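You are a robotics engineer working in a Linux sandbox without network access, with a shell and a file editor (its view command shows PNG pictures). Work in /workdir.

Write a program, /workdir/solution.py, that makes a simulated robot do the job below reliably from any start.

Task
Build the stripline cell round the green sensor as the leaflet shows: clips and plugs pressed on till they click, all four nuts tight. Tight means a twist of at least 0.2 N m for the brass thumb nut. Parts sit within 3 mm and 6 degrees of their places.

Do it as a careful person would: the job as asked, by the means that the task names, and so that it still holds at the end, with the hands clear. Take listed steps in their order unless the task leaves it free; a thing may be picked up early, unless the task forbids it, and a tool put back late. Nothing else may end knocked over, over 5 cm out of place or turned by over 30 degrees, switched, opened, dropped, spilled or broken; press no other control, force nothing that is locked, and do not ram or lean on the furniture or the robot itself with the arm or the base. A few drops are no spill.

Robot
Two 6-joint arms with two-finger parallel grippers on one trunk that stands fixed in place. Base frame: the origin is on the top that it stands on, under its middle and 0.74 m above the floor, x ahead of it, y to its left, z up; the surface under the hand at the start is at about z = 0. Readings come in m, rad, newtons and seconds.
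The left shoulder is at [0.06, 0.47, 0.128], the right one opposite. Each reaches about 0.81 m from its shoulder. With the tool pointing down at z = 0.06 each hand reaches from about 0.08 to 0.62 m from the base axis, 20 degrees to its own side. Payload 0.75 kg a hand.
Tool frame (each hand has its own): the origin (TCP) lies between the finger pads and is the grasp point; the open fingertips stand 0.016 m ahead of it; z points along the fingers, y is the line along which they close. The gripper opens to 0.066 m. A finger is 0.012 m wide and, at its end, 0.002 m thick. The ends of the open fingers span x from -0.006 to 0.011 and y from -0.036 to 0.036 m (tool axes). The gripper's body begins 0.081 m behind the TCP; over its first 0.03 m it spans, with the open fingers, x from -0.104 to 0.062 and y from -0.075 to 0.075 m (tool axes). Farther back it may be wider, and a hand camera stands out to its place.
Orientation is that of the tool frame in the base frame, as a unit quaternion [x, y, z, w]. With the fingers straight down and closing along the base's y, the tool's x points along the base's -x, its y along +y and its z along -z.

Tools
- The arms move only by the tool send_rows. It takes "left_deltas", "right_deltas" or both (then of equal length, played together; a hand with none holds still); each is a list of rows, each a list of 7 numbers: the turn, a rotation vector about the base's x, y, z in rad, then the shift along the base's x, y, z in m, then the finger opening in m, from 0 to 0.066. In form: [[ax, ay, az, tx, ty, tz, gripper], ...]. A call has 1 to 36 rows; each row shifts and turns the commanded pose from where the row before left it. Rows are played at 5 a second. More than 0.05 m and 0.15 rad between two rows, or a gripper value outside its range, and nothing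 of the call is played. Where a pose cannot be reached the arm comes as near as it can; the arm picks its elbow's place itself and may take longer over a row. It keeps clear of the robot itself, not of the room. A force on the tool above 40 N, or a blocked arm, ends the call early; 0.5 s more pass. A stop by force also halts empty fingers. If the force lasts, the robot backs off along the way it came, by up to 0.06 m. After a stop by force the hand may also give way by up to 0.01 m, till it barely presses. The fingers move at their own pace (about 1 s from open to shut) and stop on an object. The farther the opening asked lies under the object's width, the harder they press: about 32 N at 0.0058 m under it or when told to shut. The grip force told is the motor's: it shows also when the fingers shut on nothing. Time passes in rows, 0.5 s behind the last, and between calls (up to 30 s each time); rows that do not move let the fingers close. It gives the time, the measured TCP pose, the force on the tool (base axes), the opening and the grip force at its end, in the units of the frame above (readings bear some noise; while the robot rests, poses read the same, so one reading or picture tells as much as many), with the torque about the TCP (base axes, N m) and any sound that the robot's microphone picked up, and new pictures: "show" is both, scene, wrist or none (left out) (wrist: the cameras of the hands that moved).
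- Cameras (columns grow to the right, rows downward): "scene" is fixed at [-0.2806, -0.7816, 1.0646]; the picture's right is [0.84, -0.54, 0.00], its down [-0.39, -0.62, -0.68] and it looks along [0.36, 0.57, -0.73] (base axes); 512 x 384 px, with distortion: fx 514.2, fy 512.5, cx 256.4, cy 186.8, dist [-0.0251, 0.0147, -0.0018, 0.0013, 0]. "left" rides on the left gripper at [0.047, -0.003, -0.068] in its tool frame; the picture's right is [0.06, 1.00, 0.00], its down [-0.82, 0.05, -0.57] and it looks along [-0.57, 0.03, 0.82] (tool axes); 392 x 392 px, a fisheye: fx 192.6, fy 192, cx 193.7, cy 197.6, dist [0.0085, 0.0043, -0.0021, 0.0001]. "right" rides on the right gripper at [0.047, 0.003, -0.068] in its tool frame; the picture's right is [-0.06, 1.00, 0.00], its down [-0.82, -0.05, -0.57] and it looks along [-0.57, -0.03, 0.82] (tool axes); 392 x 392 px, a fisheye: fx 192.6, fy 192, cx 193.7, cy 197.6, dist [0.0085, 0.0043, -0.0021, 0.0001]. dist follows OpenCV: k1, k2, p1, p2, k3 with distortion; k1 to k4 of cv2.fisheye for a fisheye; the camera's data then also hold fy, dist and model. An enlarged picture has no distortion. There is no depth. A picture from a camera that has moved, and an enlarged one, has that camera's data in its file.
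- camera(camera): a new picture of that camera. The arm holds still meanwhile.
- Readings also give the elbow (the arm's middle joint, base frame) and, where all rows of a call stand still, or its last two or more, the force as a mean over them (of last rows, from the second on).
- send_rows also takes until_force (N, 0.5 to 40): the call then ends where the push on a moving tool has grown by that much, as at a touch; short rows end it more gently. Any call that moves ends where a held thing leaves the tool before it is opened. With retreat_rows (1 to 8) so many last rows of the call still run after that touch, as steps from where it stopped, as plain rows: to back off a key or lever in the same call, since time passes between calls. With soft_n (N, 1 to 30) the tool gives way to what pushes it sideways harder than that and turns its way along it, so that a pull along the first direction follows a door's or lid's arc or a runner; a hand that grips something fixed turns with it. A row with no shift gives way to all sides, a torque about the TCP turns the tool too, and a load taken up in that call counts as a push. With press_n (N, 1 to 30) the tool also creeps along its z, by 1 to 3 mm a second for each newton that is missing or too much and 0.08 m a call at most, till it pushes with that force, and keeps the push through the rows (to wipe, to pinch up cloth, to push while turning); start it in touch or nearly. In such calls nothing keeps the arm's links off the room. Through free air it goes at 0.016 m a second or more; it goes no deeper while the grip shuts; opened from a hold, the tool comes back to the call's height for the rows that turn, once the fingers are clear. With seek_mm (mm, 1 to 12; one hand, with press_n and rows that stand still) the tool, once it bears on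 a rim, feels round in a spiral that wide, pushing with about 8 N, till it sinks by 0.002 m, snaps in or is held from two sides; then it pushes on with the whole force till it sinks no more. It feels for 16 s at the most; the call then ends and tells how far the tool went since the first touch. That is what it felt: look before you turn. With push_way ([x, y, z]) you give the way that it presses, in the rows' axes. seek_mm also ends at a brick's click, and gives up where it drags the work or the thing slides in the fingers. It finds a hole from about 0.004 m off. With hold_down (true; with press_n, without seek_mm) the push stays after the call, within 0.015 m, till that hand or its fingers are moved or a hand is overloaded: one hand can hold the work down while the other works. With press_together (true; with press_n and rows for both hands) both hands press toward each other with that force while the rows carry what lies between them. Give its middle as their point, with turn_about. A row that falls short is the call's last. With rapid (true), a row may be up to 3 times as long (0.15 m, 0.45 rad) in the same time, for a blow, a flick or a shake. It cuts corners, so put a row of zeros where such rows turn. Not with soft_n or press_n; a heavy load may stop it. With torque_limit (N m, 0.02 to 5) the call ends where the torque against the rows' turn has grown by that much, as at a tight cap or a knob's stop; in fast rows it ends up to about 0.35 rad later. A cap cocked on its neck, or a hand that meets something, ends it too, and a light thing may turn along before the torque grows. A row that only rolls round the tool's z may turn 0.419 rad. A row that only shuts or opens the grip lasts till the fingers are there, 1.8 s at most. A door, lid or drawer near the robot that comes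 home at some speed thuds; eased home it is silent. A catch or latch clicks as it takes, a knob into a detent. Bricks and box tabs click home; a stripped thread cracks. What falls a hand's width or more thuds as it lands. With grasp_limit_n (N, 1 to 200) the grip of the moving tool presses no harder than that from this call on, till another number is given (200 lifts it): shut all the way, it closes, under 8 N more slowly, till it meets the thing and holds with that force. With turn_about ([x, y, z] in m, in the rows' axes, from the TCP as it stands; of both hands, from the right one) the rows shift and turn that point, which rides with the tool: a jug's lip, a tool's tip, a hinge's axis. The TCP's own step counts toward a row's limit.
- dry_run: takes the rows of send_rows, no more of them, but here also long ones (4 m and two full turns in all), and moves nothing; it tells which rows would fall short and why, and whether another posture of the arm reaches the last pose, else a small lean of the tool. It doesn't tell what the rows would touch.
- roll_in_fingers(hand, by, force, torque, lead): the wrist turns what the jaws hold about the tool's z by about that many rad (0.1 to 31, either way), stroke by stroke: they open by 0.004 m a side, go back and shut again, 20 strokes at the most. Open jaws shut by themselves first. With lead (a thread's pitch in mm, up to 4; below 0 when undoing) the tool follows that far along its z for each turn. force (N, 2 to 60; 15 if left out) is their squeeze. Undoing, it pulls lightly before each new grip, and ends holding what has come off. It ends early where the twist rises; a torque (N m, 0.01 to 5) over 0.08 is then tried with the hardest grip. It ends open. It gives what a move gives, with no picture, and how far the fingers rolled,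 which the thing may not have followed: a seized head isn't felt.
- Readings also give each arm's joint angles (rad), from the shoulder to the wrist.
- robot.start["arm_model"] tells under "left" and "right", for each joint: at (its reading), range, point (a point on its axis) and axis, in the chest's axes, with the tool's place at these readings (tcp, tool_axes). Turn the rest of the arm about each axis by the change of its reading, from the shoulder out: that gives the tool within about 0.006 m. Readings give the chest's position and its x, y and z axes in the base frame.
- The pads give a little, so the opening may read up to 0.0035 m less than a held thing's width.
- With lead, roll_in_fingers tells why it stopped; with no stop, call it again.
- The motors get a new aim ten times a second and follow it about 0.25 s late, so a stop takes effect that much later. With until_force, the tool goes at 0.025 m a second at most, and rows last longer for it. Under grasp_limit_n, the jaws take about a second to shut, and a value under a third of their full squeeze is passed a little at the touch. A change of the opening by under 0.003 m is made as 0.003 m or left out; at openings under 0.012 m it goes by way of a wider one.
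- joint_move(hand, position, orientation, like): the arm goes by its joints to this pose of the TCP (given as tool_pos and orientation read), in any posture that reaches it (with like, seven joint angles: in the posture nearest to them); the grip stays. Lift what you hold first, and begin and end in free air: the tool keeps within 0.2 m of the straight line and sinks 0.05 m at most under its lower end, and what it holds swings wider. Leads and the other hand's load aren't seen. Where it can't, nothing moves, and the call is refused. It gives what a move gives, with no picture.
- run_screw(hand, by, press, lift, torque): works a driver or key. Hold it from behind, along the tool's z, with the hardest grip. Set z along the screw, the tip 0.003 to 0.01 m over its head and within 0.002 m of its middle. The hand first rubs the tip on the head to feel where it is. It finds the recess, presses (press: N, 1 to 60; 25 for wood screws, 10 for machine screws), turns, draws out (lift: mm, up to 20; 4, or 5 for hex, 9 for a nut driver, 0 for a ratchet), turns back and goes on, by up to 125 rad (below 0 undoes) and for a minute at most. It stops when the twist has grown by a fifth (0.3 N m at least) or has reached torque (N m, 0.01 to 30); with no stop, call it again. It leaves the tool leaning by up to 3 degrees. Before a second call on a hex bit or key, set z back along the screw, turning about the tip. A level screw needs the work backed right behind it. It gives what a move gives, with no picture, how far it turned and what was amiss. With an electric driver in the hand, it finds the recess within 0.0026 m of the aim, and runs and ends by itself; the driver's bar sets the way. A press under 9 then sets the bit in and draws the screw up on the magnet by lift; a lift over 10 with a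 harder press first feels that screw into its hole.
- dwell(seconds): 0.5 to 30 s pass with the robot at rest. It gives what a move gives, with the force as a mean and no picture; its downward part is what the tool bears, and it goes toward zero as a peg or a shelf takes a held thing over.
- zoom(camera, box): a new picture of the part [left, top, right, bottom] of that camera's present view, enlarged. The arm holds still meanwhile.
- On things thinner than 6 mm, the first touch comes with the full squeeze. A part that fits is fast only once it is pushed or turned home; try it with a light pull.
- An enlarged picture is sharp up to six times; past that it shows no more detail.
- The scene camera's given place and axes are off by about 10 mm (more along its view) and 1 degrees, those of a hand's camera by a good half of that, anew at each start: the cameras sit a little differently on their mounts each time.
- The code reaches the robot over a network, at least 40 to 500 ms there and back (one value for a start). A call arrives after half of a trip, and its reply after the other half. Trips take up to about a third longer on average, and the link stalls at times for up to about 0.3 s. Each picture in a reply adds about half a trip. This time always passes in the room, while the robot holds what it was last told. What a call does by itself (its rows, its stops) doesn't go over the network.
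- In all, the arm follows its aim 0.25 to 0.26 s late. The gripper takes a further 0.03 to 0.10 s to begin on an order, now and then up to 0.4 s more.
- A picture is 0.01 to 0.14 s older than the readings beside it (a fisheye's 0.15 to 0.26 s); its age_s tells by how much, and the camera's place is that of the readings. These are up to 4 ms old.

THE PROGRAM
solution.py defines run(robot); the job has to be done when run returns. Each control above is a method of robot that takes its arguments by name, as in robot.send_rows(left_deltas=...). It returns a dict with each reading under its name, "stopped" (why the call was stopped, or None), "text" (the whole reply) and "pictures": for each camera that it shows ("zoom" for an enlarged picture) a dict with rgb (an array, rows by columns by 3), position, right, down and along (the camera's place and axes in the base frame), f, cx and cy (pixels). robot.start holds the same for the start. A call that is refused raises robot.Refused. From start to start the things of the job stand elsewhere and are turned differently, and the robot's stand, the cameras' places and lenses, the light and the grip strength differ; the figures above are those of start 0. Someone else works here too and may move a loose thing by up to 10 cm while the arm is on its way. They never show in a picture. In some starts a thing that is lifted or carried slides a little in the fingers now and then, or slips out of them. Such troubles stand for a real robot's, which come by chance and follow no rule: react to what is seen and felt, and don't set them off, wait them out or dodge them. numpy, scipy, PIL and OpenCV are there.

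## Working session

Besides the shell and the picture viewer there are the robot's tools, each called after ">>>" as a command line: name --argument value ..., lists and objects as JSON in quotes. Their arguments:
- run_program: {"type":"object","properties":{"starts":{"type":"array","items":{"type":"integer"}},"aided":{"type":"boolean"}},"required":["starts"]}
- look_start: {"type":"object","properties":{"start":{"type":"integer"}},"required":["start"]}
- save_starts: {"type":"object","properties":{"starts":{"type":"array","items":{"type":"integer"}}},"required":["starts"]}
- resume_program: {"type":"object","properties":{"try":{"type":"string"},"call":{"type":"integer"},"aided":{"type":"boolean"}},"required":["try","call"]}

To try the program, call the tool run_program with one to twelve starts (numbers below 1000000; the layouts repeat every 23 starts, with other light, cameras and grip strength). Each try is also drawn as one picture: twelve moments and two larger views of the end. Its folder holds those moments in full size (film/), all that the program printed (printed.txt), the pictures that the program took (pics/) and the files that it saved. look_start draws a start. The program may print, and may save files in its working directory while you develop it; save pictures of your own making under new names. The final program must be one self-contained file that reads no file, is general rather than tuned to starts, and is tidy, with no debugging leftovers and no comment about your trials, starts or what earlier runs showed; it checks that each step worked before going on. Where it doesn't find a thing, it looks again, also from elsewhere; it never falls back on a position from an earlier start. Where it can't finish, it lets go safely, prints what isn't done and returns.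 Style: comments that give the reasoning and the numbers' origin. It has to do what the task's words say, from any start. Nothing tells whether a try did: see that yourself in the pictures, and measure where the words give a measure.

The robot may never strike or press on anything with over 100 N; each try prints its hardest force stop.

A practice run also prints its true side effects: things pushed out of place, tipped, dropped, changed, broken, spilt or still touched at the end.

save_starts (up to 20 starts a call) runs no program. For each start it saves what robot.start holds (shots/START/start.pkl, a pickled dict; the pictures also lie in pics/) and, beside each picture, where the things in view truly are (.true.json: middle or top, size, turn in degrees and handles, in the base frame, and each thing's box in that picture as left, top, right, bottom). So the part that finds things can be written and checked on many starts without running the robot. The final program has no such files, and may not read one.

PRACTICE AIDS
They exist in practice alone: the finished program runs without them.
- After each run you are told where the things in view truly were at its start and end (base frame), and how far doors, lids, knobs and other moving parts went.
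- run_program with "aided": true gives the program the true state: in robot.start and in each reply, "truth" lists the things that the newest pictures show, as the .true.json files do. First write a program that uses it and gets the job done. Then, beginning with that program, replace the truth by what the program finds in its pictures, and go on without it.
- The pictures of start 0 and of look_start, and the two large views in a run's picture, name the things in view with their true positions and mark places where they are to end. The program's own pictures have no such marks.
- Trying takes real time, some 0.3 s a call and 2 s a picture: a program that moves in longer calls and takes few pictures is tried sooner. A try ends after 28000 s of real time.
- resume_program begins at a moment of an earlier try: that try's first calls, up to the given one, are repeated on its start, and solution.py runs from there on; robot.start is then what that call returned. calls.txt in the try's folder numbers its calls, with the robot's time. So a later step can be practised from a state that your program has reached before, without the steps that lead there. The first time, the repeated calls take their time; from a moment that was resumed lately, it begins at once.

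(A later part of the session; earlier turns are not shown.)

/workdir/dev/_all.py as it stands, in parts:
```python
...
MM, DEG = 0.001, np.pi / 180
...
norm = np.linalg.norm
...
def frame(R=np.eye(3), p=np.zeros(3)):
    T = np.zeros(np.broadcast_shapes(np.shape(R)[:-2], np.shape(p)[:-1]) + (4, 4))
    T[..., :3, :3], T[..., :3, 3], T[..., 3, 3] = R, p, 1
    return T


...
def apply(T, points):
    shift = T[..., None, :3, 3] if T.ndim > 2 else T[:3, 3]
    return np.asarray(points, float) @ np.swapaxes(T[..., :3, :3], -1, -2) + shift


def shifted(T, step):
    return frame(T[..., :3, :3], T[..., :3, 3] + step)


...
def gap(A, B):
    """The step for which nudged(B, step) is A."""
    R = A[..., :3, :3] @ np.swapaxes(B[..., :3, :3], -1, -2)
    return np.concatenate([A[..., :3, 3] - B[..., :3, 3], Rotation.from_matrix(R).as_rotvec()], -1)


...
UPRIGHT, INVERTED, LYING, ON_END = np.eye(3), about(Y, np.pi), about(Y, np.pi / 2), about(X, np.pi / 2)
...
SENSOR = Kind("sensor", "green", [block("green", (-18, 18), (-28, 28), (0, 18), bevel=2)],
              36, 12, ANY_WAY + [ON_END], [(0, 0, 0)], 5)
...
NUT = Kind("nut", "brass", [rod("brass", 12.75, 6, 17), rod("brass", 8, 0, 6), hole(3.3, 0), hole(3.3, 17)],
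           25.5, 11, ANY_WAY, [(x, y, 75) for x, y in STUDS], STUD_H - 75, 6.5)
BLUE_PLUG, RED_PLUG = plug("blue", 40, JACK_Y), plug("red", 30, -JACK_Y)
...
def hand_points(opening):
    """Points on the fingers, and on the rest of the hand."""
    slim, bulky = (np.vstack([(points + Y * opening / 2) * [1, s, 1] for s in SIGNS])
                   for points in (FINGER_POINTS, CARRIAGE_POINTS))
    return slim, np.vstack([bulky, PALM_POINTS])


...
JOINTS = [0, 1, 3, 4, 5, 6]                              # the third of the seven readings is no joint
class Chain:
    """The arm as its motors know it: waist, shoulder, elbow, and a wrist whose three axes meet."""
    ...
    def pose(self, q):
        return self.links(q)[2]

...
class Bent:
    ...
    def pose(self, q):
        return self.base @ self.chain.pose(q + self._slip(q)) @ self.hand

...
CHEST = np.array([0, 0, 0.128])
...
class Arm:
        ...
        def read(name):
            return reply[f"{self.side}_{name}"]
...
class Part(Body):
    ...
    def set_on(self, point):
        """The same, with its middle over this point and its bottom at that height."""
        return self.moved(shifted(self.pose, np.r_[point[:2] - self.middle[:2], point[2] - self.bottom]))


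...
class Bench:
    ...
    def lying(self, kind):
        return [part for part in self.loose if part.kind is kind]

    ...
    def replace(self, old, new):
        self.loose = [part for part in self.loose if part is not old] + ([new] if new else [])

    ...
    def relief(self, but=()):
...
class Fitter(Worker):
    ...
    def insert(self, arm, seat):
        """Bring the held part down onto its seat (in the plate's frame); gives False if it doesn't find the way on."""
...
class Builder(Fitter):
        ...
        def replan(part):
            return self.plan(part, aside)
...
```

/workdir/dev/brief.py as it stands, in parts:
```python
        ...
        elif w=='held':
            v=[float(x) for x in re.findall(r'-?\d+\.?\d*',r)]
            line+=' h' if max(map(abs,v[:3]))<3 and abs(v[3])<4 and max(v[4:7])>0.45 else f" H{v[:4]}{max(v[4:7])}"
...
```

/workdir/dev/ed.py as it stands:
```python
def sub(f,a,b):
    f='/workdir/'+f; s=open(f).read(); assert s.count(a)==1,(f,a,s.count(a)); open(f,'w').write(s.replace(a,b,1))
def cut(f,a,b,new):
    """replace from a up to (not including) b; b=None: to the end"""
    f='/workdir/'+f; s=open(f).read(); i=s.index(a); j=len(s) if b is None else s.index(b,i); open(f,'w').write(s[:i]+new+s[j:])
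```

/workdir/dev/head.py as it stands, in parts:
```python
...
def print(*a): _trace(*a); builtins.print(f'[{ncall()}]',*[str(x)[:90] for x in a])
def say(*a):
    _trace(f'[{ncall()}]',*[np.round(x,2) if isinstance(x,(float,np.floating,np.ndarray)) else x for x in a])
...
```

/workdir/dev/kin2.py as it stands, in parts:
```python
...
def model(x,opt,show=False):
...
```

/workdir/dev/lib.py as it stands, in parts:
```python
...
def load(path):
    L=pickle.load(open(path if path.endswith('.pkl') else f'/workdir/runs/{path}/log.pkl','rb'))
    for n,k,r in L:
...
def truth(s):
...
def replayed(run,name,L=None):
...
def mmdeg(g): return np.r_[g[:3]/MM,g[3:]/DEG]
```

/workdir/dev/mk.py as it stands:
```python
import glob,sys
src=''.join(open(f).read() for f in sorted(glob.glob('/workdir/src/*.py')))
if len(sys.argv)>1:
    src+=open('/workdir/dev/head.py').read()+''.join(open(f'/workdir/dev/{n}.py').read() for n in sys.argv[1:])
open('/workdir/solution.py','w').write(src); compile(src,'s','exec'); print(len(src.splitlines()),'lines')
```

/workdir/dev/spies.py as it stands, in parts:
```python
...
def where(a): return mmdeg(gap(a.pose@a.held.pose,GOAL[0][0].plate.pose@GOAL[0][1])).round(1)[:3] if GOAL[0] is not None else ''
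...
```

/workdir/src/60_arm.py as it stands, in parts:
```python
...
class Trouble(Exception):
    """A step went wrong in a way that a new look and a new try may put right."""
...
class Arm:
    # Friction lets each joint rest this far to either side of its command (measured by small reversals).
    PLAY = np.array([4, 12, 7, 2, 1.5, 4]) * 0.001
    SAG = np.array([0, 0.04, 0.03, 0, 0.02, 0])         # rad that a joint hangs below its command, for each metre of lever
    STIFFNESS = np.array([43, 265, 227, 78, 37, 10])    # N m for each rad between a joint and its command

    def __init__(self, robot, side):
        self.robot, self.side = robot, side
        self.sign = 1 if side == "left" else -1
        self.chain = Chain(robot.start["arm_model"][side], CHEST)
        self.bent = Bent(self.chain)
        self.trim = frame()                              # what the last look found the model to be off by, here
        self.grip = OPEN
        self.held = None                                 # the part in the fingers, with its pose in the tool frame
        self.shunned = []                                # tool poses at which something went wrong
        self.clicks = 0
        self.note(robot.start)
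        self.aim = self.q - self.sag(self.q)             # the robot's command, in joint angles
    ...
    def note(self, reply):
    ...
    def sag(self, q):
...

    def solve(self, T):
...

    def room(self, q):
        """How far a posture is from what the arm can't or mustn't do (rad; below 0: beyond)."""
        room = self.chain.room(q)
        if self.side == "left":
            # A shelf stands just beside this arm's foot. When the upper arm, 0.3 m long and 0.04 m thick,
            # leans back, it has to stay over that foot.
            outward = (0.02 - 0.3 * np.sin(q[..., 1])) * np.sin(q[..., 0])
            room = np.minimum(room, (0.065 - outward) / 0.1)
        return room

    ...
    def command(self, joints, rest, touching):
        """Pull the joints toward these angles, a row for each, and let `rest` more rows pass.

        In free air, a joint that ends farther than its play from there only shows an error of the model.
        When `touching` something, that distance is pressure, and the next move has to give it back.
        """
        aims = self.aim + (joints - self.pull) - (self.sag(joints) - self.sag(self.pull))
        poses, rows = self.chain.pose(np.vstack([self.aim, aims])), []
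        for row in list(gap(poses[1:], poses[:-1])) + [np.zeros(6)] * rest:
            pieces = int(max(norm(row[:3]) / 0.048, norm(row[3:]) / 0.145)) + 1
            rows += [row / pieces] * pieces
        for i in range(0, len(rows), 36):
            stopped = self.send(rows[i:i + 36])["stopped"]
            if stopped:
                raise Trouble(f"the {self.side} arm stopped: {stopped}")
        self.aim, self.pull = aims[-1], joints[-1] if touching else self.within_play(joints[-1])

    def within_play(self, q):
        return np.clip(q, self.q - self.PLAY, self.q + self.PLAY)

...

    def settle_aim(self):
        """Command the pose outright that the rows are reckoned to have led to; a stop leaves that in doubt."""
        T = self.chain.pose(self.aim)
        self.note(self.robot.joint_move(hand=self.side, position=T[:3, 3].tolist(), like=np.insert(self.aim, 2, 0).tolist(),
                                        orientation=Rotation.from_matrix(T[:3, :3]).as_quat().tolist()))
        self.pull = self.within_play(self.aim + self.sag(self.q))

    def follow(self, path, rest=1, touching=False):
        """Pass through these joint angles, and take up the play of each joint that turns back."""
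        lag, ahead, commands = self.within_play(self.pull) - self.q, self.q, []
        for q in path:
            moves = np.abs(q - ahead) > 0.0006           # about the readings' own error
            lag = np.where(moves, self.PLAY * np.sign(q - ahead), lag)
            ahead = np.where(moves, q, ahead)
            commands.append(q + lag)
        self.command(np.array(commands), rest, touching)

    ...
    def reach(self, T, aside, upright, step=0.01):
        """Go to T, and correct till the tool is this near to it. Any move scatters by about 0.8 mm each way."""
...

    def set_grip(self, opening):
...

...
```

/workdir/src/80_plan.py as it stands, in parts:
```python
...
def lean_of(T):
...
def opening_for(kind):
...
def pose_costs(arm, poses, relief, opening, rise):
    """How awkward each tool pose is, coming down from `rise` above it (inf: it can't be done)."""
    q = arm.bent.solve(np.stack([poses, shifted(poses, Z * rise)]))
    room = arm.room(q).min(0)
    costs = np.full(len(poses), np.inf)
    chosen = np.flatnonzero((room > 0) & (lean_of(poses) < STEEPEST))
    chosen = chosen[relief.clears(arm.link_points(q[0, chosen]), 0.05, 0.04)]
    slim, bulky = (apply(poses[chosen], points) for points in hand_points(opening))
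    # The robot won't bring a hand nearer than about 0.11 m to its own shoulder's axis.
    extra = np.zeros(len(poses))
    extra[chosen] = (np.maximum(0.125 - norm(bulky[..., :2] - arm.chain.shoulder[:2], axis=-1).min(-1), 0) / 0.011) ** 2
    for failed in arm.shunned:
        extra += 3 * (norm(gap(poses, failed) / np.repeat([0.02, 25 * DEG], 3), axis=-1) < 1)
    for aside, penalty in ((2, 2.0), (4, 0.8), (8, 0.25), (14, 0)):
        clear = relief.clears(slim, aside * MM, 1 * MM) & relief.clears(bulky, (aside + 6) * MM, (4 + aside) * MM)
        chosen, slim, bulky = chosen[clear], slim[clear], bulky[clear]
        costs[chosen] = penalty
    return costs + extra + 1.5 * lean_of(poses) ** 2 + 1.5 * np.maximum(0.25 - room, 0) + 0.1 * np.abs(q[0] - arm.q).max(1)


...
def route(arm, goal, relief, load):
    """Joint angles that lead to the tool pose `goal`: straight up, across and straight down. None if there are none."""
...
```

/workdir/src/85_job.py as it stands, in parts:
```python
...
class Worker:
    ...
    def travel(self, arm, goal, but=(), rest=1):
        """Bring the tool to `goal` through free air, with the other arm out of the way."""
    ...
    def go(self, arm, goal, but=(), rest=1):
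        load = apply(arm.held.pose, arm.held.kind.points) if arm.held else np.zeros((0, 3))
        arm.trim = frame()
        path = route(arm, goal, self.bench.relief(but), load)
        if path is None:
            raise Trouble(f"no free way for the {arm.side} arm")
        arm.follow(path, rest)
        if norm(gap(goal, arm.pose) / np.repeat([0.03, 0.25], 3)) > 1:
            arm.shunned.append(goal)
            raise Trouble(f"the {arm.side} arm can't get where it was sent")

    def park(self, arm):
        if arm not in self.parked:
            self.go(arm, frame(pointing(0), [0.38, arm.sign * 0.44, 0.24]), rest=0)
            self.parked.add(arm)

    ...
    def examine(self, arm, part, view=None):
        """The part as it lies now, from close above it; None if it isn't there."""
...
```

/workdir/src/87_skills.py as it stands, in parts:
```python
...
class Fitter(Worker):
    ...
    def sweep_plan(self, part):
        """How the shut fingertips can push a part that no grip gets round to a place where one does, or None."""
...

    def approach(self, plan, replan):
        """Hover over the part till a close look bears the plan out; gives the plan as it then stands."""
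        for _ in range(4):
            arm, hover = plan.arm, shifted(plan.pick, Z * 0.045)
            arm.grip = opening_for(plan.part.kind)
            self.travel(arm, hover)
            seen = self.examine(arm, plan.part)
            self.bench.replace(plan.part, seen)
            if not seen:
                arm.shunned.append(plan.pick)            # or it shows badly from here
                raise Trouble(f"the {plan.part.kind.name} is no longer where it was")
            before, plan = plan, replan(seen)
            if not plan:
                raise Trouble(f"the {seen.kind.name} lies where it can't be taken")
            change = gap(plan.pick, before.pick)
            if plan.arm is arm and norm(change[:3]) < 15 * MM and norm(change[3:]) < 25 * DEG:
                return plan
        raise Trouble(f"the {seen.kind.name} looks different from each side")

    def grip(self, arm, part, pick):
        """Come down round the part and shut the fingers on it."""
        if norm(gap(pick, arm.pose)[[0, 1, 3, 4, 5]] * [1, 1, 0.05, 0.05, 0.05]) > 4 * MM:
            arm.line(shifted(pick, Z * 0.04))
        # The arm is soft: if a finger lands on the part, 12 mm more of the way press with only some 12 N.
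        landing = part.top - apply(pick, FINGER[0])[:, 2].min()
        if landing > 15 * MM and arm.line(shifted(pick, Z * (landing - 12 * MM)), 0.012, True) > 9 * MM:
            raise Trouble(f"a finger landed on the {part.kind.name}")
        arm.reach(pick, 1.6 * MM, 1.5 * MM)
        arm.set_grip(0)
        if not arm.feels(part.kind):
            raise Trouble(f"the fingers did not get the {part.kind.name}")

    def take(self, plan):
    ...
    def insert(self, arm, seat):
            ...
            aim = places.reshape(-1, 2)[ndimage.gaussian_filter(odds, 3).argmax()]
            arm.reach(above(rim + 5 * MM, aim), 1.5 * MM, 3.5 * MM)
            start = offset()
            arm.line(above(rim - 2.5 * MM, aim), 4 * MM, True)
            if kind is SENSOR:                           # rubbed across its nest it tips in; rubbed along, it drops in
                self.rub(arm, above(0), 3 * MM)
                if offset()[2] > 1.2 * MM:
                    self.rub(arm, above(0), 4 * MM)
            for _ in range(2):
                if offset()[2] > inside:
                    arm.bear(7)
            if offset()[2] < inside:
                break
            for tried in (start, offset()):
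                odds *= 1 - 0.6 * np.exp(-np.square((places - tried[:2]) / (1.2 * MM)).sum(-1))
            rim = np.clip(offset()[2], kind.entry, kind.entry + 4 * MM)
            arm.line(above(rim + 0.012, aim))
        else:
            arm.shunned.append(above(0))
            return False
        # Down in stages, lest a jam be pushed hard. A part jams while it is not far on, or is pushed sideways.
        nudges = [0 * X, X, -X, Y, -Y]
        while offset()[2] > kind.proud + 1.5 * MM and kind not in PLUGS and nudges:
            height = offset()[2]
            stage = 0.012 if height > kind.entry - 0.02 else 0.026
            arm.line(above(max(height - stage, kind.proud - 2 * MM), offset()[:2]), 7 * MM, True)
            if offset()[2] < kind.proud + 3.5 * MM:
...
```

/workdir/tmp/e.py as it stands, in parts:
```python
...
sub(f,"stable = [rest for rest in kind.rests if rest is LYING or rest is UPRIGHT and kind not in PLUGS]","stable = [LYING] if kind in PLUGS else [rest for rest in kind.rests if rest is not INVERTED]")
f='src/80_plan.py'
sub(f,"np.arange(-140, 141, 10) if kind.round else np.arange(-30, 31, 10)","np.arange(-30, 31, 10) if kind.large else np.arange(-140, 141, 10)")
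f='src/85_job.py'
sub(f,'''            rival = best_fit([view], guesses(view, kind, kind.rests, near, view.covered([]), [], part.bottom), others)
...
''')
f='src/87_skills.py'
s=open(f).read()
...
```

```bash
cd /workdir && cat > tmp/a.py <<'E'
import sys,time; sys.path.insert(0,'dev')
from lib import *
import collections
from scipy import optimize
M,out=pickle.load(open('runs/051_start14/probe.pkl','rb'))
print(collections.Counter(re.sub(r'-?\d+\.?\d*','N',x) for o in out for x in re.findall(r'row \d+: ([^;]*);',o[3])))
ch={s:Chain(M[s],CHEST) for s in M}
bad=np.array(['short' in o[3] for o in out])
# tool pose relative to the shoulder axis foot
T=np.array([frame(p=-ch[o[0]].shoulder*[1,1,0])@o[1] for o in out]); Q=np.array([o[2] for o in out])
slim,bulky=(apply(T,p) for p in hand_points(0.036))
def show(name,d):
    th=np.linspace(d.min(),d.max(),200); err=[((d<t)!=bad).sum() for t in th]
    print(name,'err',min(err),'at',th[np.argmin(err)].round(4),'max bad',np.sort(d[bad])[[-10,-5,-2,-1]].round(3),'min good',np.sort(d[~bad])[[0,5,20]].round(3))
show('bulky',norm(bulky[...,:2],axis=-1).min(1)); show('slim',norm(slim[...,:2],axis=-1).min(1))
show('all',norm(np.concatenate([slim,bulky],1)[...,:2],axis=-1).min(1))
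for z in (0,-0.04,-0.06,-0.08,-0.1,-0.14): show(f'z{z}',norm(apply(T,np.array([[0,0,z]]))[:,0,:2],axis=-1))
# spheres on the hand against a cylinder
def f(x):
    P=np.array([[x[0],0,x[1]],[x[2],0,x[3]],[0,0,x[4]],[0,x[8],x[9]],[0,-x[8],x[9]]]); W=apply(T,P)
    return (norm(W[...,:2],axis=-1)-[x[5],x[6],x[7],x[10],x[10]]).min(1)
x=optimize.minimize(lambda x:np.logaddexp(0,f(x)*np.where(bad,1,-1)/0.003).sum(),[0.05,-0.08,-0.08,-0.12,-0.02,0.1,0.1,0.12,0.06,-0.09,0.1],method='Powell').x
print(x); show('fit',f(x))
d=norm(bulky[...,:2],axis=-1).min(1); z=T[:,2,3]
for zz in (0.018,0.06,0.12):
    m=np.isclose(z,zz); print(zz,np.sort(d[m&bad])[-4:].round(3),np.sort(d[m&~bad])[:4].round(3))
E
python tmp/a.py
```

```text
Counter({"the arm would meet the robot's body": 342, 'joint N at its end (N is at the shoulder)': 3})
bulky err 192 at 0.1017 max bad [0.129 0.139 0.146 0.148] min good [0.003 0.037 0.052]
slim err 153 at 0.1181 max bad [0.147 0.152 0.169 0.17 ] min good [0.066 0.073 0.09 ]
all err 179 at 0.1021 max bad [0.115 0.122 0.124 0.125] min good [0.003 0.037 0.052]
z0 err 207 at 0.146 max bad [0.204 0.209 0.212 0.216] min good [0.112 0.115 0.126]
z-0.04 err 165 at 0.1601 max bad [0.184 0.194 0.197 0.2  ] min good [0.11  0.114 0.126]
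z-0.06 err 159 at 0.1632 max bad [0.185 0.189 0.193 0.194] min good [0.108 0.111 0.127]
z-0.08 err 169 at 0.168 max bad [0.189 0.198 0.206 0.208] min good [0.102 0.109 0.123]
z-0.1 err 182 at 0.1584 max bad [0.203 0.211 0.221 0.223] min good [0.095 0.108 0.122]
z-0.14 err 199 at 0.1605 max bad [0.234 0.243 0.252 0.254] min good [0.076 0.099 0.117]
[ 0.0338 -0.2023 -0.0228 -0.1034 -0.0148  0.0783  0.1323  0.1445 -0.0627 -0.0693  0.1068]
fit err 152 at 0.0012 max bad [0.021 0.027 0.035 0.035] min good [-0.058 -0.042 -0.026]
0.018 [0.139 0.139 0.146 0.148] [0.056 0.065 0.066 0.07 ]
0.06 [0.129 0.132 0.136 0.141] [0.046 0.051 0.057 0.057]
0.12 [0.034 0.037 0.054 0.06 ] [0.003 0.006 0.013 0.013]
```

```bash
cd /workdir && cat > tmp/b.py <<'E'
import sys,time; sys.path.insert(0,'dev')
from lib import *
from scipy import optimize
M,out=pickle.load(open('runs/051_start14/probe.pkl','rb'))
ch={s:Chain(M[s],CHEST) for s in M}
bad=np.array(["robot's body" in o[3] for o in out]); S=np.array([1 if o[0]=='left' else -1 for o in out])
T=np.array([frame(p=-ch[o[0]].shoulder*[1,1,0])@o[1] for o in out])
def show(name,d):
    th=np.linspace(d.min(),d.max(),300); err=[((d<t)!=bad).sum() for t in th]
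    print(name,'err',min(err),'at',th[np.argmin(err)].round(4),'max bad',np.sort(d[bad])[[-10,-5,-2,-1]].round(3),'min good',np.sort(d[~bad])[[0,5,20]].round(3))
def loss(d): return np.logaddexp(0,d*np.where(bad,1,-1)/0.002).sum()
def cyl(W,r,h): return norm(np.maximum(np.stack([norm(W[...,:2],axis=-1)-r,W[...,2]-h],-1),0),axis=-1)+np.minimum(np.maximum(norm(W[...,:2],axis=-1)-r,W[...,2]-h),0)
def bx(W,a,b,h):
    q=np.stack([W[...,0]-a,np.abs(W[...,1])-b,W[...,2]-h],-1); return norm(np.maximum(q,0),axis=-1)+np.minimum(q.max(-1),0)
for op in (0.036,0.066):
    P=np.vstack(hand_points(op)); P=P[np.unique(P//0.012,axis=0,return_index=True)[1]]; W=apply(T,P)
    for name,f,x0 in (('cyl',lambda x:cyl(W,x[0],x[1]).min(1)-x[2],[0.1,0.08,0.01]),('box',lambda x:bx(W,*x[:3]).min(1)-x[3],[0.09,0.09,0.08,0.01])):
        x=optimize.minimize(lambda x:loss(f(x)),x0,method='Nelder-Mead').x; show(f'{op} {name} {x}',f(x))
E
python tmp/b.py
```

```text
0.036 cyl [ 0.1314  0.1083 -0.0133] err 55 at 0.0002 max bad [0.007 0.011 0.016 0.019] min good [-0.032 -0.013 -0.003]
0.036 box [ 0.1244  0.1261  0.1158 -0.0216] err 87 at -0.0017 max bad [0.011 0.015 0.019 0.021] min good [-0.031 -0.014 -0.006]
0.066 cyl [ 0.1381  0.1162 -0.0254] err 49 at 0.0022 max bad [0.005 0.01  0.013 0.022] min good [-0.027 -0.008 -0.002]
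0.066 box [ 0.1168  0.1183  0.1161 -0.0202] err 77 at 0.0016 max bad [0.008 0.01  0.013 0.023] min good [-0.027 -0.012 -0.005]
```

```bash
cd /workdir && cat >> tmp/b.py <<'E'
print()
import torch
E
sed -i '$d' tmp/b.py; python - <<'E'
s=open('/workdir/tmp/b.py').read(); s=s[:s.index('for op in')]
s+='''
P=np.vstack(hand_points(0.036)); P=P[np.unique(P//0.012,axis=0,return_index=True)[1]]; W=apply(T,P)
f=lambda x:(norm(W-[0,0,x[0]],axis=-1)-x[1]).min(1)
x=optimize.minimize(lambda x:loss(f(x)),[0.03,0.11],method='Nelder-Mead').x; show(f'sphere {x}',f(x))
def g(x):
    C=np.array([[x[0],x[1],x[2]],[x[0],-x[1],x[2]],[x[4],0,x[5]],[x[7],x[8],x[9]],[x[7],-x[8],x[9]],[x[11],0,x[12]]]); R=x[[3,3,6,10,10,13]]
    return C,R
rng=np.random.default_rng(0)
for name,base,b0 in (('sph',lambda W,b:norm(W-[0,0,b[0]],axis=-1)-0.1,[0.03]),('cyl',lambda W,b:cyl(W,b[0],b[1]),[0.1,0.08])):
    def f(x):
        C,R=g(x); return (base(apply(T,C),x[14:])-R).min(1)
    best=None
    for t in range(3):
        x0=np.r_[0,0.03,0,0.02, -0.08,-0.12,0.03, 0,0.05,-0.08,0.03, 0.05,-0.08,0.02,b0]+rng.normal(0,0.005,14+len(b0))
        r=optimize.minimize(lambda x:loss(f(x))+20*np.square(x-x0).sum()/0.1,x0,method='BFGS',options=dict(maxiter=150))
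        if best is None or r.fun<best.fun: best=r
    C,R=g(best.x); print((np.c_[C,R]*1000).round(0).tolist(),best.x[14:]); show(name,f(best.x))
'''
open('/workdir/tmp/b.py','w').write(s)
E
python tmp/b.py
```

```text
sphere [0.0221 0.1243] err 65 at 0.0028 max bad [0.005 0.008 0.011 0.018] min good [-0.036 -0.011 -0.005]
[[1.0, 32.0, 6.0, 24.0], [1.0, -32.0, 6.0, 24.0], [-67.0, 0.0, -96.0, 41.0], [-5.0, 30.0, -77.0, 64.0], [-5.0, -30.0, -77.0, 64.0], [60.0, 0.0, -89.0, 14.0]] [0.0284]
sph err 42 at 0.0015 max bad [0.003 0.006 0.01  0.011] min good [-0.026 -0.01  -0.001]
[[-1.0, 29.0, -6.0, 56.0], [-1.0, -29.0, -6.0, 56.0], [-134.0, 0.0, -115.0, 40.0], [-5.0, 32.0, -73.0, 81.0], [-5.0, -32.0, -73.0, 81.0], [46.0, 0.0, -90.0, 46.0]] [0.0735 0.0691]
cyl err 40 at -0.0002 max bad [0.004 0.007 0.009 0.024] min good [-0.027 -0.009  0.   ]
```

```bash
cd /workdir && python - <<'E'
s=open('/workdir/tmp/b.py').read(); s=s[:s.index('P=np.vstack(hand')]
s+='''
P=np.vstack(hand_points(0.036)); Q=np.array([o[2] for o in out])
C=np.array([[1.0, 32.0, 6.0, 24.0], [1.0, -32.0, 6.0, 24.0], [-67.0, 0.0, -96.0, 41.0], [-5.0, 30.0, -77.0, 64.0], [-5.0, -30.0, -77.0, 64.0], [60.0, 0.0, -89.0, 14.0]])*MM
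m1=lambda T:norm(apply(T,P)-[0,0,0.022],axis=-1).min(-1)-0.124
m2=lambda T:(norm(apply(T,C[:,:3])-[0,0,0.028],axis=-1)-0.1-C[:,3]).min(-1)
for q in ([ 0.54,-0.09,2.44,0.14,1.38,0.22],[ 1.09,-0.24,2.44,-0.23,1.44,-0.39],[ 0.59,-0.32,2.43,0.12,1.54,-0.56]):
    t=frame(p=-ch['right'].shoulder*[1,1,0])@ch['right'].pose(np.array(q)); print(t[:3,3],t[:3,0],m1(t),m2(t))
d=m1(T)
for i in np.argsort(-d*bad)[:10]: print(d[i].round(3),Q[i].round(2),T[i,:3,3].round(3),re.findall('short by \\\\S+',out[i][3]))
print(ch['right'].limits.T)
m=(Q[:,2]>2.44)&(Q[:,4]>1.2); print(m.sum(),bad[m].mean()); 
for i in np.flatnonzero(m&~bad)[:8]: print(d[i].round(3),Q[i].round(2))
'''
open('/workdir/tmp/b.py','w').write(s)
E
python tmp/b.py
```

```text
[0.1028 0.0935 0.0566] [-0.8012 -0.1982  0.5646] -0.004910289656674158 0.001853959341965243
[0.1032 0.1003 0.0858] [ 0.0013 -0.8573  0.5148] 0.006989554211890653 0.0073451372746471885
[0.089  0.0883 0.1042] [-0.3504 -0.8655  0.358 ] 0.009014954451964652 0.019858499879340845
0.018 [ 2.81 -0.34  2.53 -0.5   1.62 -2.67] [-0.054  0.12   0.12 ] ['short by 0.004']
0.009 [ 1.4  -0.49  2.63  0.07  1.05 -1.99] [0.015 0.154 0.06 ] ['short by 0.009']
0.009 [ 0.13 -1.22  2.77  0.01  1.07  2.99] [ 0.136 -0.019  0.12 ] ['short by 0.02']
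0.008 [ 0.73 -0.13  2.55 -0.04  1.02  1.37] [0.123 0.102 0.018] ['short by 0.034']
0.008 [-0.34 -0.46  2.66  0.41  1.09  0.98] [ 0.156 -0.019  0.06 ] ['short by 0.016']
0.008 [ 2.35 -0.23  2.67 -0.46  0.86 -1.64] [-0.069  0.165  0.018] ['short by 0.018']
0.007 [ 0.8  -0.19  2.6  -0.18  0.97  2.01] [0.131 0.092 0.018] ['short by 0.054']
0.006 [ 1.88 -0.54  2.66 -0.05  1.03 -2.16] [-0.038  0.147  0.06 ] ['short by 0.018']
0.006 [ 1.93 -0.14  2.57 -0.17  1.02 -1.06] [-0.028  0.156  0.018] ['short by 0.037']
0.005 [ 1.91 -0.29  2.66  0.1   0.79 -1.5 ] [-0.072  0.162  0.018] ['short by 0.015']
[[-3.0543 -1.8151  0.0349 -3.0543 -1.8326 -3.0543]
 [ 3.0543  1.2217  3.1067  3.0543  2.1991  3.0543]]
182 0.45604395604395603
0.001 [ 0.23 -0.65  2.63  0.46  1.58  2.98]
-0.0 [-0.31 -0.59  2.78  0.78  1.56 -1.34]
0.002 [-0.14 -0.93  2.63  0.16  1.34  0.59]
0.034 [-0.56 -0.3   2.54  0.66  1.56 -0.18]
0.026 [ 0.25 -0.14  2.48  0.42  1.29  0.77]
0.021 [ 0.98  0.22  2.47 -0.66  1.27 -2.74]
0.042 [ 1.07  0.07  2.44  0.66  1.39 -2.72]
0.028 [-0.42 -0.85  2.68  0.54  1.23 -2.76]
```

```bash
cd /workdir && python dev/brief.py 050_start15 | grep -v '^$' | grep -v screw | cut -c1-260 | tail -14; python dev/brief.py 050_start19 | grep -v '^$' | grep -v screw| cut -c1-260 | tail -6; for s in 15 17 18 19 16; do python dev/brief.py 050_start$s | grep "pillar[0-9]\|roof0" | cut -c1-220; done; cat > tmp/a.py <<'E'
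import sys,time; sys.path.insert(0,'dev')
from lib import *
np.set_printoptions(precision=3)
for run,side,R in (('050_start19','right',range(809,818)),('050_start15','left',range(936,946))):
  L=load(run)
  for i in R:
    n,k,r=L[i]
    if side+'_tool_pos' in r and n!='camera' and (side+'_deltas' in k or k.get('hand')==side):
        print(i,len(k.get(side+'_deltas',[])),np.array(r[side+'_tool_pos']),np.array(r[side+'_joint angles'])[JOINTS].round(2),round(r[side+'_gripper_width']*1000),np.array(r[side+'_wrist_force']).round(0),[x for x in r['text'].split('\n') if not x.startswith(('left','right','chest','t:','stops so far'))])
E
python tmp/a.py | cut -c1-250
```

```text
   [890] stopped in row 5 (left hand): the held thing left the tool; the commanded pose is now the measured one
!! Trouble: the left arm stopped: stopped in row 5 (left hand): the held thing left the tool; the commanded pose is now the measured one
892 blue0 1407s/2431: s.82
   [901] hunt blue plug [([0.378, 0.06, 0.01], 'L', 0.82)]
 s.82
   [911] sweep blue plug l [0.378, 0.06, 0.01] [-18.   0.] 0.5 0 [ 0.3 -0.3 -5.2]
!! Trouble: the blue plug lay where it couldn't be taken
913 blue0 1448s/2472: s.82
   [922] hunt blue plug [([0.358, 0.061, 0.01], 'L', 0.82)]
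 s.74 take(l 2.3 40/50) h 8b <snap> B17
942 red0 1500s/2572:
!! Trouble: no free way for the left arm
944 red0 1503s/2574: s.78 take(r 2.1 40/50) H[0.3, 0.1, -1.1, -4.1]0.79 7 <snap> B17
!! The cell is built.
 s.63
793 blue0 1362s/2285: s.84 take(r to [0.15 0.15]3.3 20/20) h
!! Trouble: the right arm can't get where it was sent
814 blue0 1417s/2328: s.73 take(l 2.2 40/50) h 8b <snap> B17
836 red0 1457s/2408: s.75 take(r 2.0 40/50) H[-0.2, 0.1, -0.2, -4.2]0.79 7 <snap> B17
!! The cell is built.
234 pillar0 407s/559: s.66 take(l 0.3 0/0) h 88bb h 87bb h 87b 72 63 39 17 2 s.72
281 pillar1 466s/649: s.67 take(l 0.4 0/0) h 89bb h 89bb h 84 77 76 B9 43 20 2 s.73[-0.2, 0.5, 20.0]
335 pillar2 545s/756: s.74 take(l 0.5 10/10) h 89bb 77(0,4) 76 B9 76 B9 46 24 3 s.69
365 pillar3 585s/828: s.71 take(l 0.8 20/20) h 88b 65(0,3) 45 22 1 s.66
391 roof0 622s/882: s.78 take(r 0.1 1/0) h 14b 4 4 B9 4 B9bbbbb s.71
199 pillar0 376s/496: s.56 take(l 0.3 0/0) h 85b 76 B9 40 14 0 s.62
225 pillar1 413s/546: s.54 take(l 0.4 0/0) h 88bb h 88bb h 85b 64 42 15 1 s.60
270 pillar2 474s/633: s.53 take(l 0.7 20/20) h 90bb h 89bb h 90b 67 43 20 2 s.57
316 pillar3 538s/728: s.72 take(l 1.2 20/20) h 88bb H[5.4, 0.3, 0.7, 5.3]0.68 84 76 74(3,-4) B9 31 15 7 7 B9 s.54
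356 roof0 597s/828: s.77 take(r 0.1 0/0) h 17bb 17b 5 5 B9 5 B9 2bbbbb s.72
225 pillar0 400s/539: s.64 take(l 0.3 0/0) h 88b 77 64 40 15 2 s.70
252 pillar1 437s/597: s.68 take(l 0.4 0/0) h 88(1,-4)bb h 84 76 75(1,-3) B9 74(2,-3) B9 70(4,-3) B9 33 8 -0 s.54
291 pillar2 492s/685: s.66 take(l 0.5 10/10) h 84 73 63 40 17 2 s.64
316 pillar3 530s/734: s.71 take(l 0.8 20/20) h 89b 78(-6,5) B9 77(-6,4) B9 76(-4,4) B9 75(-5,3) B9 75(-5,4) B9
343 pillar3 579s/817: H[-8.0, -0.6, -0.0, -7.3]0.62 88b 63 38 12 1 s.67
359 roof0 597s/854: s.78 take(r 0.1 0/0) h 14b 4 4 B9 4 B9 1bbbbb s.78
218 pillar0 410s/559: s.67 take(l 0.3 0/0) h 86b 76 B9 75 B9 33 6 0 s.65
245 pillar1 450s/616: s.67 take(l 0.4 0/0) h 85 73 63 38 14 2 s.67
269 pillar2 486s/661: s.76 s.65 take(l 0.7 20/20) h 85 73 61 36 10 1 s.57
295 pillar3 526s/708: s.75 take(l 1.2 20/20) h 88bb h 88bb H[3.3, 0.3, 0.6, 3.5]0.73 84 72 61 35 13 4 4 B9 s.57
341 roof0 595s/812: s.79 take(r 0.1 0/0) h 13b 4 B9 4 B9bbbbb s.74
809 4 [0.154 0.162 0.016] [ 1.47  0.93  0.84 -0.18  1.03 -2.68] 17 [ 1. 14. 11.] []
810 1 [0.154 0.162 0.016] [ 1.47  0.93  0.84 -0.17  1.03 -2.68] 27 [-1. -4. -1.] []
811 4 [0.154 0.159 0.049] [ 1.47  0.84  0.91 -0.18  1.   -2.67] 27 [ 0.  4. -4.] []
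812 36 [ 0.366 -0.367  0.274] [ 0.35 -0.06  1.5  -0.04  1.78 -0.36] 27 [-7. -1. -6.] []
813 6 [ 0.387 -0.435  0.267] [ 0.12 -0.04  1.49 -0.02  1.78  0.08] 27 [-7.  0. -4.] []
814 2 [ 0.39  -0.435  0.266] [ 0.12 -0.03  1.48 -0.02  1.78  0.08] 27 [-7. -1. -4.] []
815 2 [ 0.39  -0.439  0.238] [ 0.1  -0.1   1.66 -0.01  1.57  0.09] 27 [7. 1. 3.] []
936 2 [0.167 0.127 0.055] [ 1.56 -0.    2.53 -1.73  0.56 -0.8 ] 16 [1. 5. 1.] []
937 3 [0.167 0.127 0.05 ] [ 1.56  0.02  2.54 -1.79  0.56 -0.73] 16 [-2.  2.  7.] []
938 5 [0.167 0.128 0.049] [ 1.56  0.02  2.54 -1.81  0.56 -0.72] 16 [ 3. -5.  4.] []
939 6 [0.166 0.129 0.044] [ 1.54  0.02  2.55 -1.82  0.52 -0.71] 16 [ 4. -6. 11.] ['heard: snap']
940 4 [0.166 0.13  0.044] [ 1.54  0.02  2.55 -1.83  0.52 -0.7 ] 16 [ 3. -4.  1.] []
941 1 [0.164 0.133 0.04 ] [ 1.54  0.02  2.56 -1.84  0.51 -0.69] 27 [ 0. -2.  4.] []
942 3 [0.165 0.131 0.083] [ 1.54 -0.13  2.52 -1.52  0.5  -1.05] 27 [-1. -0. -5.] []
943 2 [0.165 0.131 0.083] [ 1.54 -0.13  2.52 -1.52  0.5  -1.06] 27 [ 0.  2. -1.] []
944 4 [0.167 0.128 0.126] [ 1.54 -0.24  2.45 -1.22  0.55 -1.4 ] 27 [ 0.  1. -5.] []
945 36 [0.384 0.424 0.218] [ 0.26 -0.09  1.72 -0.19  1.54  0.13] 27 [-6.  1. -4.] []
```

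```bash
cd /workdir && python - <<'E'
import sys; sys.path.insert(0,'dev')
from ed import *
sub('src/60_arm.py',"""    STIFFNESS = np.array([43, 265, 227, 78, 37, 10])    # N m for each rad between a joint and its command
""","""    STIFFNESS = np.array([43, 265, 227, 78, 37, 10])    # N m for each rad between a joint and its command
    # The robot keeps a hand off that arm's foot. As fitted to what dry_run tells, these points of the hand stay
    # this far from a point 28 mm over the middle of the foot.
    GUARDS = np.array([(1, 32, 6, 124), (1, -32, 6, 124), (-5, 30, -77, 164), (-5, -30, -77, 164),
                       (-67, 0, -96, 141), (60, 0, -89, 114)]) * MM
""")
sub('src/60_arm.py','''    def room(self, q):
        """How far a posture is from what the arm can't or mustn't do (rad; below 0: beyond)."""
        room = self.chain.room(q)
''','''    def foot_room(self, q):
        """How far the hand is from where the robot would hold it back (m)."""
        guards = apply(self.chain.pose(q), self.GUARDS[:, :3]) - np.r_[self.chain.shoulder[:2], 28 * MM]
        return (norm(guards, axis=-1) - self.GUARDS[:, 3]).min(-1)

    def room(self, q):
        """How far a posture is from what the arm can't or mustn't do (rad; below 0: beyond)."""
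        room = np.minimum(self.chain.room(q), self.foot_room(q) / 0.03)
''')
sub('src/60_arm.py','''        In free air, a joint that ends farther than its play from there only shows an error of the model.
''','''        In free air, a joint that ends a little farther than its play from there only shows an error of the model.
''')
sub('src/60_arm.py','''        self.aim, self.pull = aims[-1], joints[-1] if touching else self.within_play(joints[-1])
''','''        self.aim, self.pull = aims[-1], joints[-1] if touching else self.within_play(joints[-1])
        if not touching and np.abs(self.pull - joints[-1]).max() > 0.03:      # held back, by the robot or by a thing
            self.settle_aim()
''')
cut('src/60_arm.py','    def settle_aim(','    def follow(','''    def settle_aim(self):
        """Command outright the pose that keeps the arm where it is; a stop or a move that fell short leaves it in doubt."""
        self.aim = self.q - self.sag(self.q)
        T = self.chain.pose(self.aim)
        with contextlib.suppress(self.robot.Refused):
            self.note(self.robot.joint_move(hand=self.side, position=T[:3, 3].tolist(), like=np.insert(self.aim, 2, 0).tolist(),
                                            orientation=Rotation.from_matrix(T[:3, :3]).as_quat().tolist()))
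        self.pull = self.within_play(self.aim + self.sag(self.q))

''')
cut('src/80_plan.py',"    # The robot won't bring a hand nearer","    for aside, penalty in",'''    extra = (np.maximum(0.022 - arm.foot_room(q).min(0), 0) / 0.01) ** 2      # that room is known to about 10 mm
    for failed in arm.shunned:                           # a pose also counts for those below it
        extra += 3 * (norm(gap(poses, failed) / [0.02, 0.02, 0.08, 0.45, 0.45, 0.45], axis=-1) < 1)
''')
cut('src/85_job.py',"        path = route(arm, goal, self.bench.relief(but), load)","    def park(",'''        for _ in range(2):
            path = route(arm, goal, self.bench.relief(but), load)
            if path is None:
                break
            arm.follow(path, rest)
            if norm(gap(goal, arm.pose) / np.repeat([0.03, 0.25], 3)) < 1:
                return
        arm.shunned.append(goal)
        raise Trouble(f"the {arm.side} arm can't get where it is sent")

''')
sub('src/87_skills.py',"""        arm.reach(pick, 1.6 * MM, 1.5 * MM)
        arm.set_grip(0)
""","""        arm.reach(pick, 1.6 * MM, 1.5 * MM)
        if norm((arm.pose - pick)[:3, 3]) > 7 * MM:
            raise Trouble(f"the fingers can't get round the {part.kind.name}")
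        arm.set_grip(0)
""")
cut('src/87_skills.py',"    def approach(","    def grip(",'''    def approach(self, plan, replan):
        """Hover over the part till a close look bears the plan out; gives the plan as it then stands."""
        def alike(a, b, shift, turn):
            return norm(gap(a, b)[:3]) < shift and norm(gap(a, b)[3:]) < turn

        for looks in range(4):
            arm, hover = plan.arm, shifted(plan.pick, Z * 0.045)
            arm.grip = opening_for(plan.part.kind)
            self.travel(arm, hover)
            seen = self.examine(arm, plan.part)
            self.bench.replace(plan.part, seen)
            if not seen:
                arm.shunned.append(plan.pick)            # or it shows badly from here
                raise Trouble(f"the {plan.part.kind.name} is no longer where it was")
            if looks > 1 and alike(seen.pose, plan.part.pose, 5 * MM, 12 * DEG):
                plan.part = seen                         # two plans that are as good as each other may take turns
                return plan
            before, plan = plan, replan(seen)
            if not plan:
                raise Trouble(f"the {seen.kind.name} lies where it can't be taken")
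            if plan.arm is arm and alike(plan.pick, before.pick, 15 * MM, 25 * DEG):
                return plan
        raise Trouble(f"the {seen.kind.name} looks different from each side")

''')
E
cat >> dev/spies.py <<'E'
_sa=Arm.settle_aim
def sa(a):
    p,aim=a.pose,a.aim; c=sys._getframe(1).f_code.co_name; _sa(a)
    if c=='command' or norm(gap(a.pose,p)[:3])>6*MM: say('resync',c,sys._getframe(3).f_code.co_name,a.side[0],mmdeg(gap(a.chain.pose(a.aim),a.chain.pose(aim))).round(0),'moved',mmdeg(gap(a.pose,p)).round(0))
Arm.settle_aim=sa
E
cat > tmp/a.py <<'E'
import sys,time; sys.path.insert(0,'dev')
from lib import *
np.set_printoptions(precision=3)
W=replayed('050_start37',390); 
for a in W.arms: a.shunned=[]
p=W.bench.lying(NUT)[0]; t=time.time(); s=W.plan(p); print(p.middle,s.direct,s.cost,lean_of(s.pick)/DEG,s.arm.foot_room(s.arm.solve(s.pick)),time.time()-t)
path=route(s.arm,shifted(s.pick,Z*.045),W.bench.relief(),np.zeros((0,3))); print(len(path),s.arm.foot_room(path).min())
for r in (0.125,0.13,0.14,0.15):
  for kind,R in ((NUT,UPRIGHT),(BLUE_PLUG,LYING),(SENSOR,UPRIGHT)):
    q=Part(kind,frame(R)).set_on(np.array([0.06+(r+kind.width/2-0.012)*.707,-0.47+(r+kind.width/2-0.012)*.707,0])); W.bench.loose=[q]; B=W.bench.built; W.bench.built=[b for b in B if kind is not SENSOR]
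    s=W.plan(q) or W.sweep_plan(q); W.bench.built=B; print(r,kind.name,s and (s.direct,round(s.cost,1),round(lean_of(s.pick)/DEG),s.arm.side,s.arm.foot_room(s.arm.solve(s.pick)).round(3)))
for s in range(20):
    for t in truth(s):
        r=np.hypot(t['centre'][0]-0.06,abs(t['centre'][1])-0.47)
        if r<0.16: print(s,t['name'],round(r,3),end='; ')
E
python tmp/a.py
```

```text
[ 0.164 -0.374  0.01 ] True 1.2322503153423578 19.999999999999975 0.016153547826217668 0.14607620239257812
17 0.020187093940634337
0.125 nut (True, np.float64(5.5), 20, 'right', np.float64(0.001))
0.125 blue plug (True, np.float64(27.4), 40, 'right', np.float64(0.006))
0.125 sensor (True, np.float64(6.9), 40, 'right', np.float64(0.005))
0.13 nut (True, np.float64(3.4), 20, 'right', np.float64(0.006))
0.13 blue plug (True, np.float64(25.5), 40, 'right', np.float64(0.011))
0.13 sensor (True, np.float64(4.7), 40, 'right', np.float64(0.01))
0.14 nut (True, np.float64(1.1), 20, 'right', np.float64(0.015))
0.14 blue plug (True, np.float64(4.4), 40, 'right', np.float64(0.011))
0.14 sensor (True, np.float64(2.4), 20, 'right', np.float64(0.017))
0.15 nut (True, np.float64(0.5), 10, 'right', np.float64(0.02))
0.15 blue plug (False, np.float64(8.1), 30, 'right', np.float64(0.001))
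0.15 sensor (False, np.float64(3.4), 20, 'right', np.float64(0.007))
2 brass thumb nut 0.137; 13 green sensor 0.144; 14 brass thumb nut 0.136; 15 blue attenuator 0.156; 17 brass thumb nut 0.146; 18 white insulator 0.121; 18 brass thumb nut 0.146; 
```

```bash
cd /workdir && python dev/mk.py spies
```

```text
2552 lines
```

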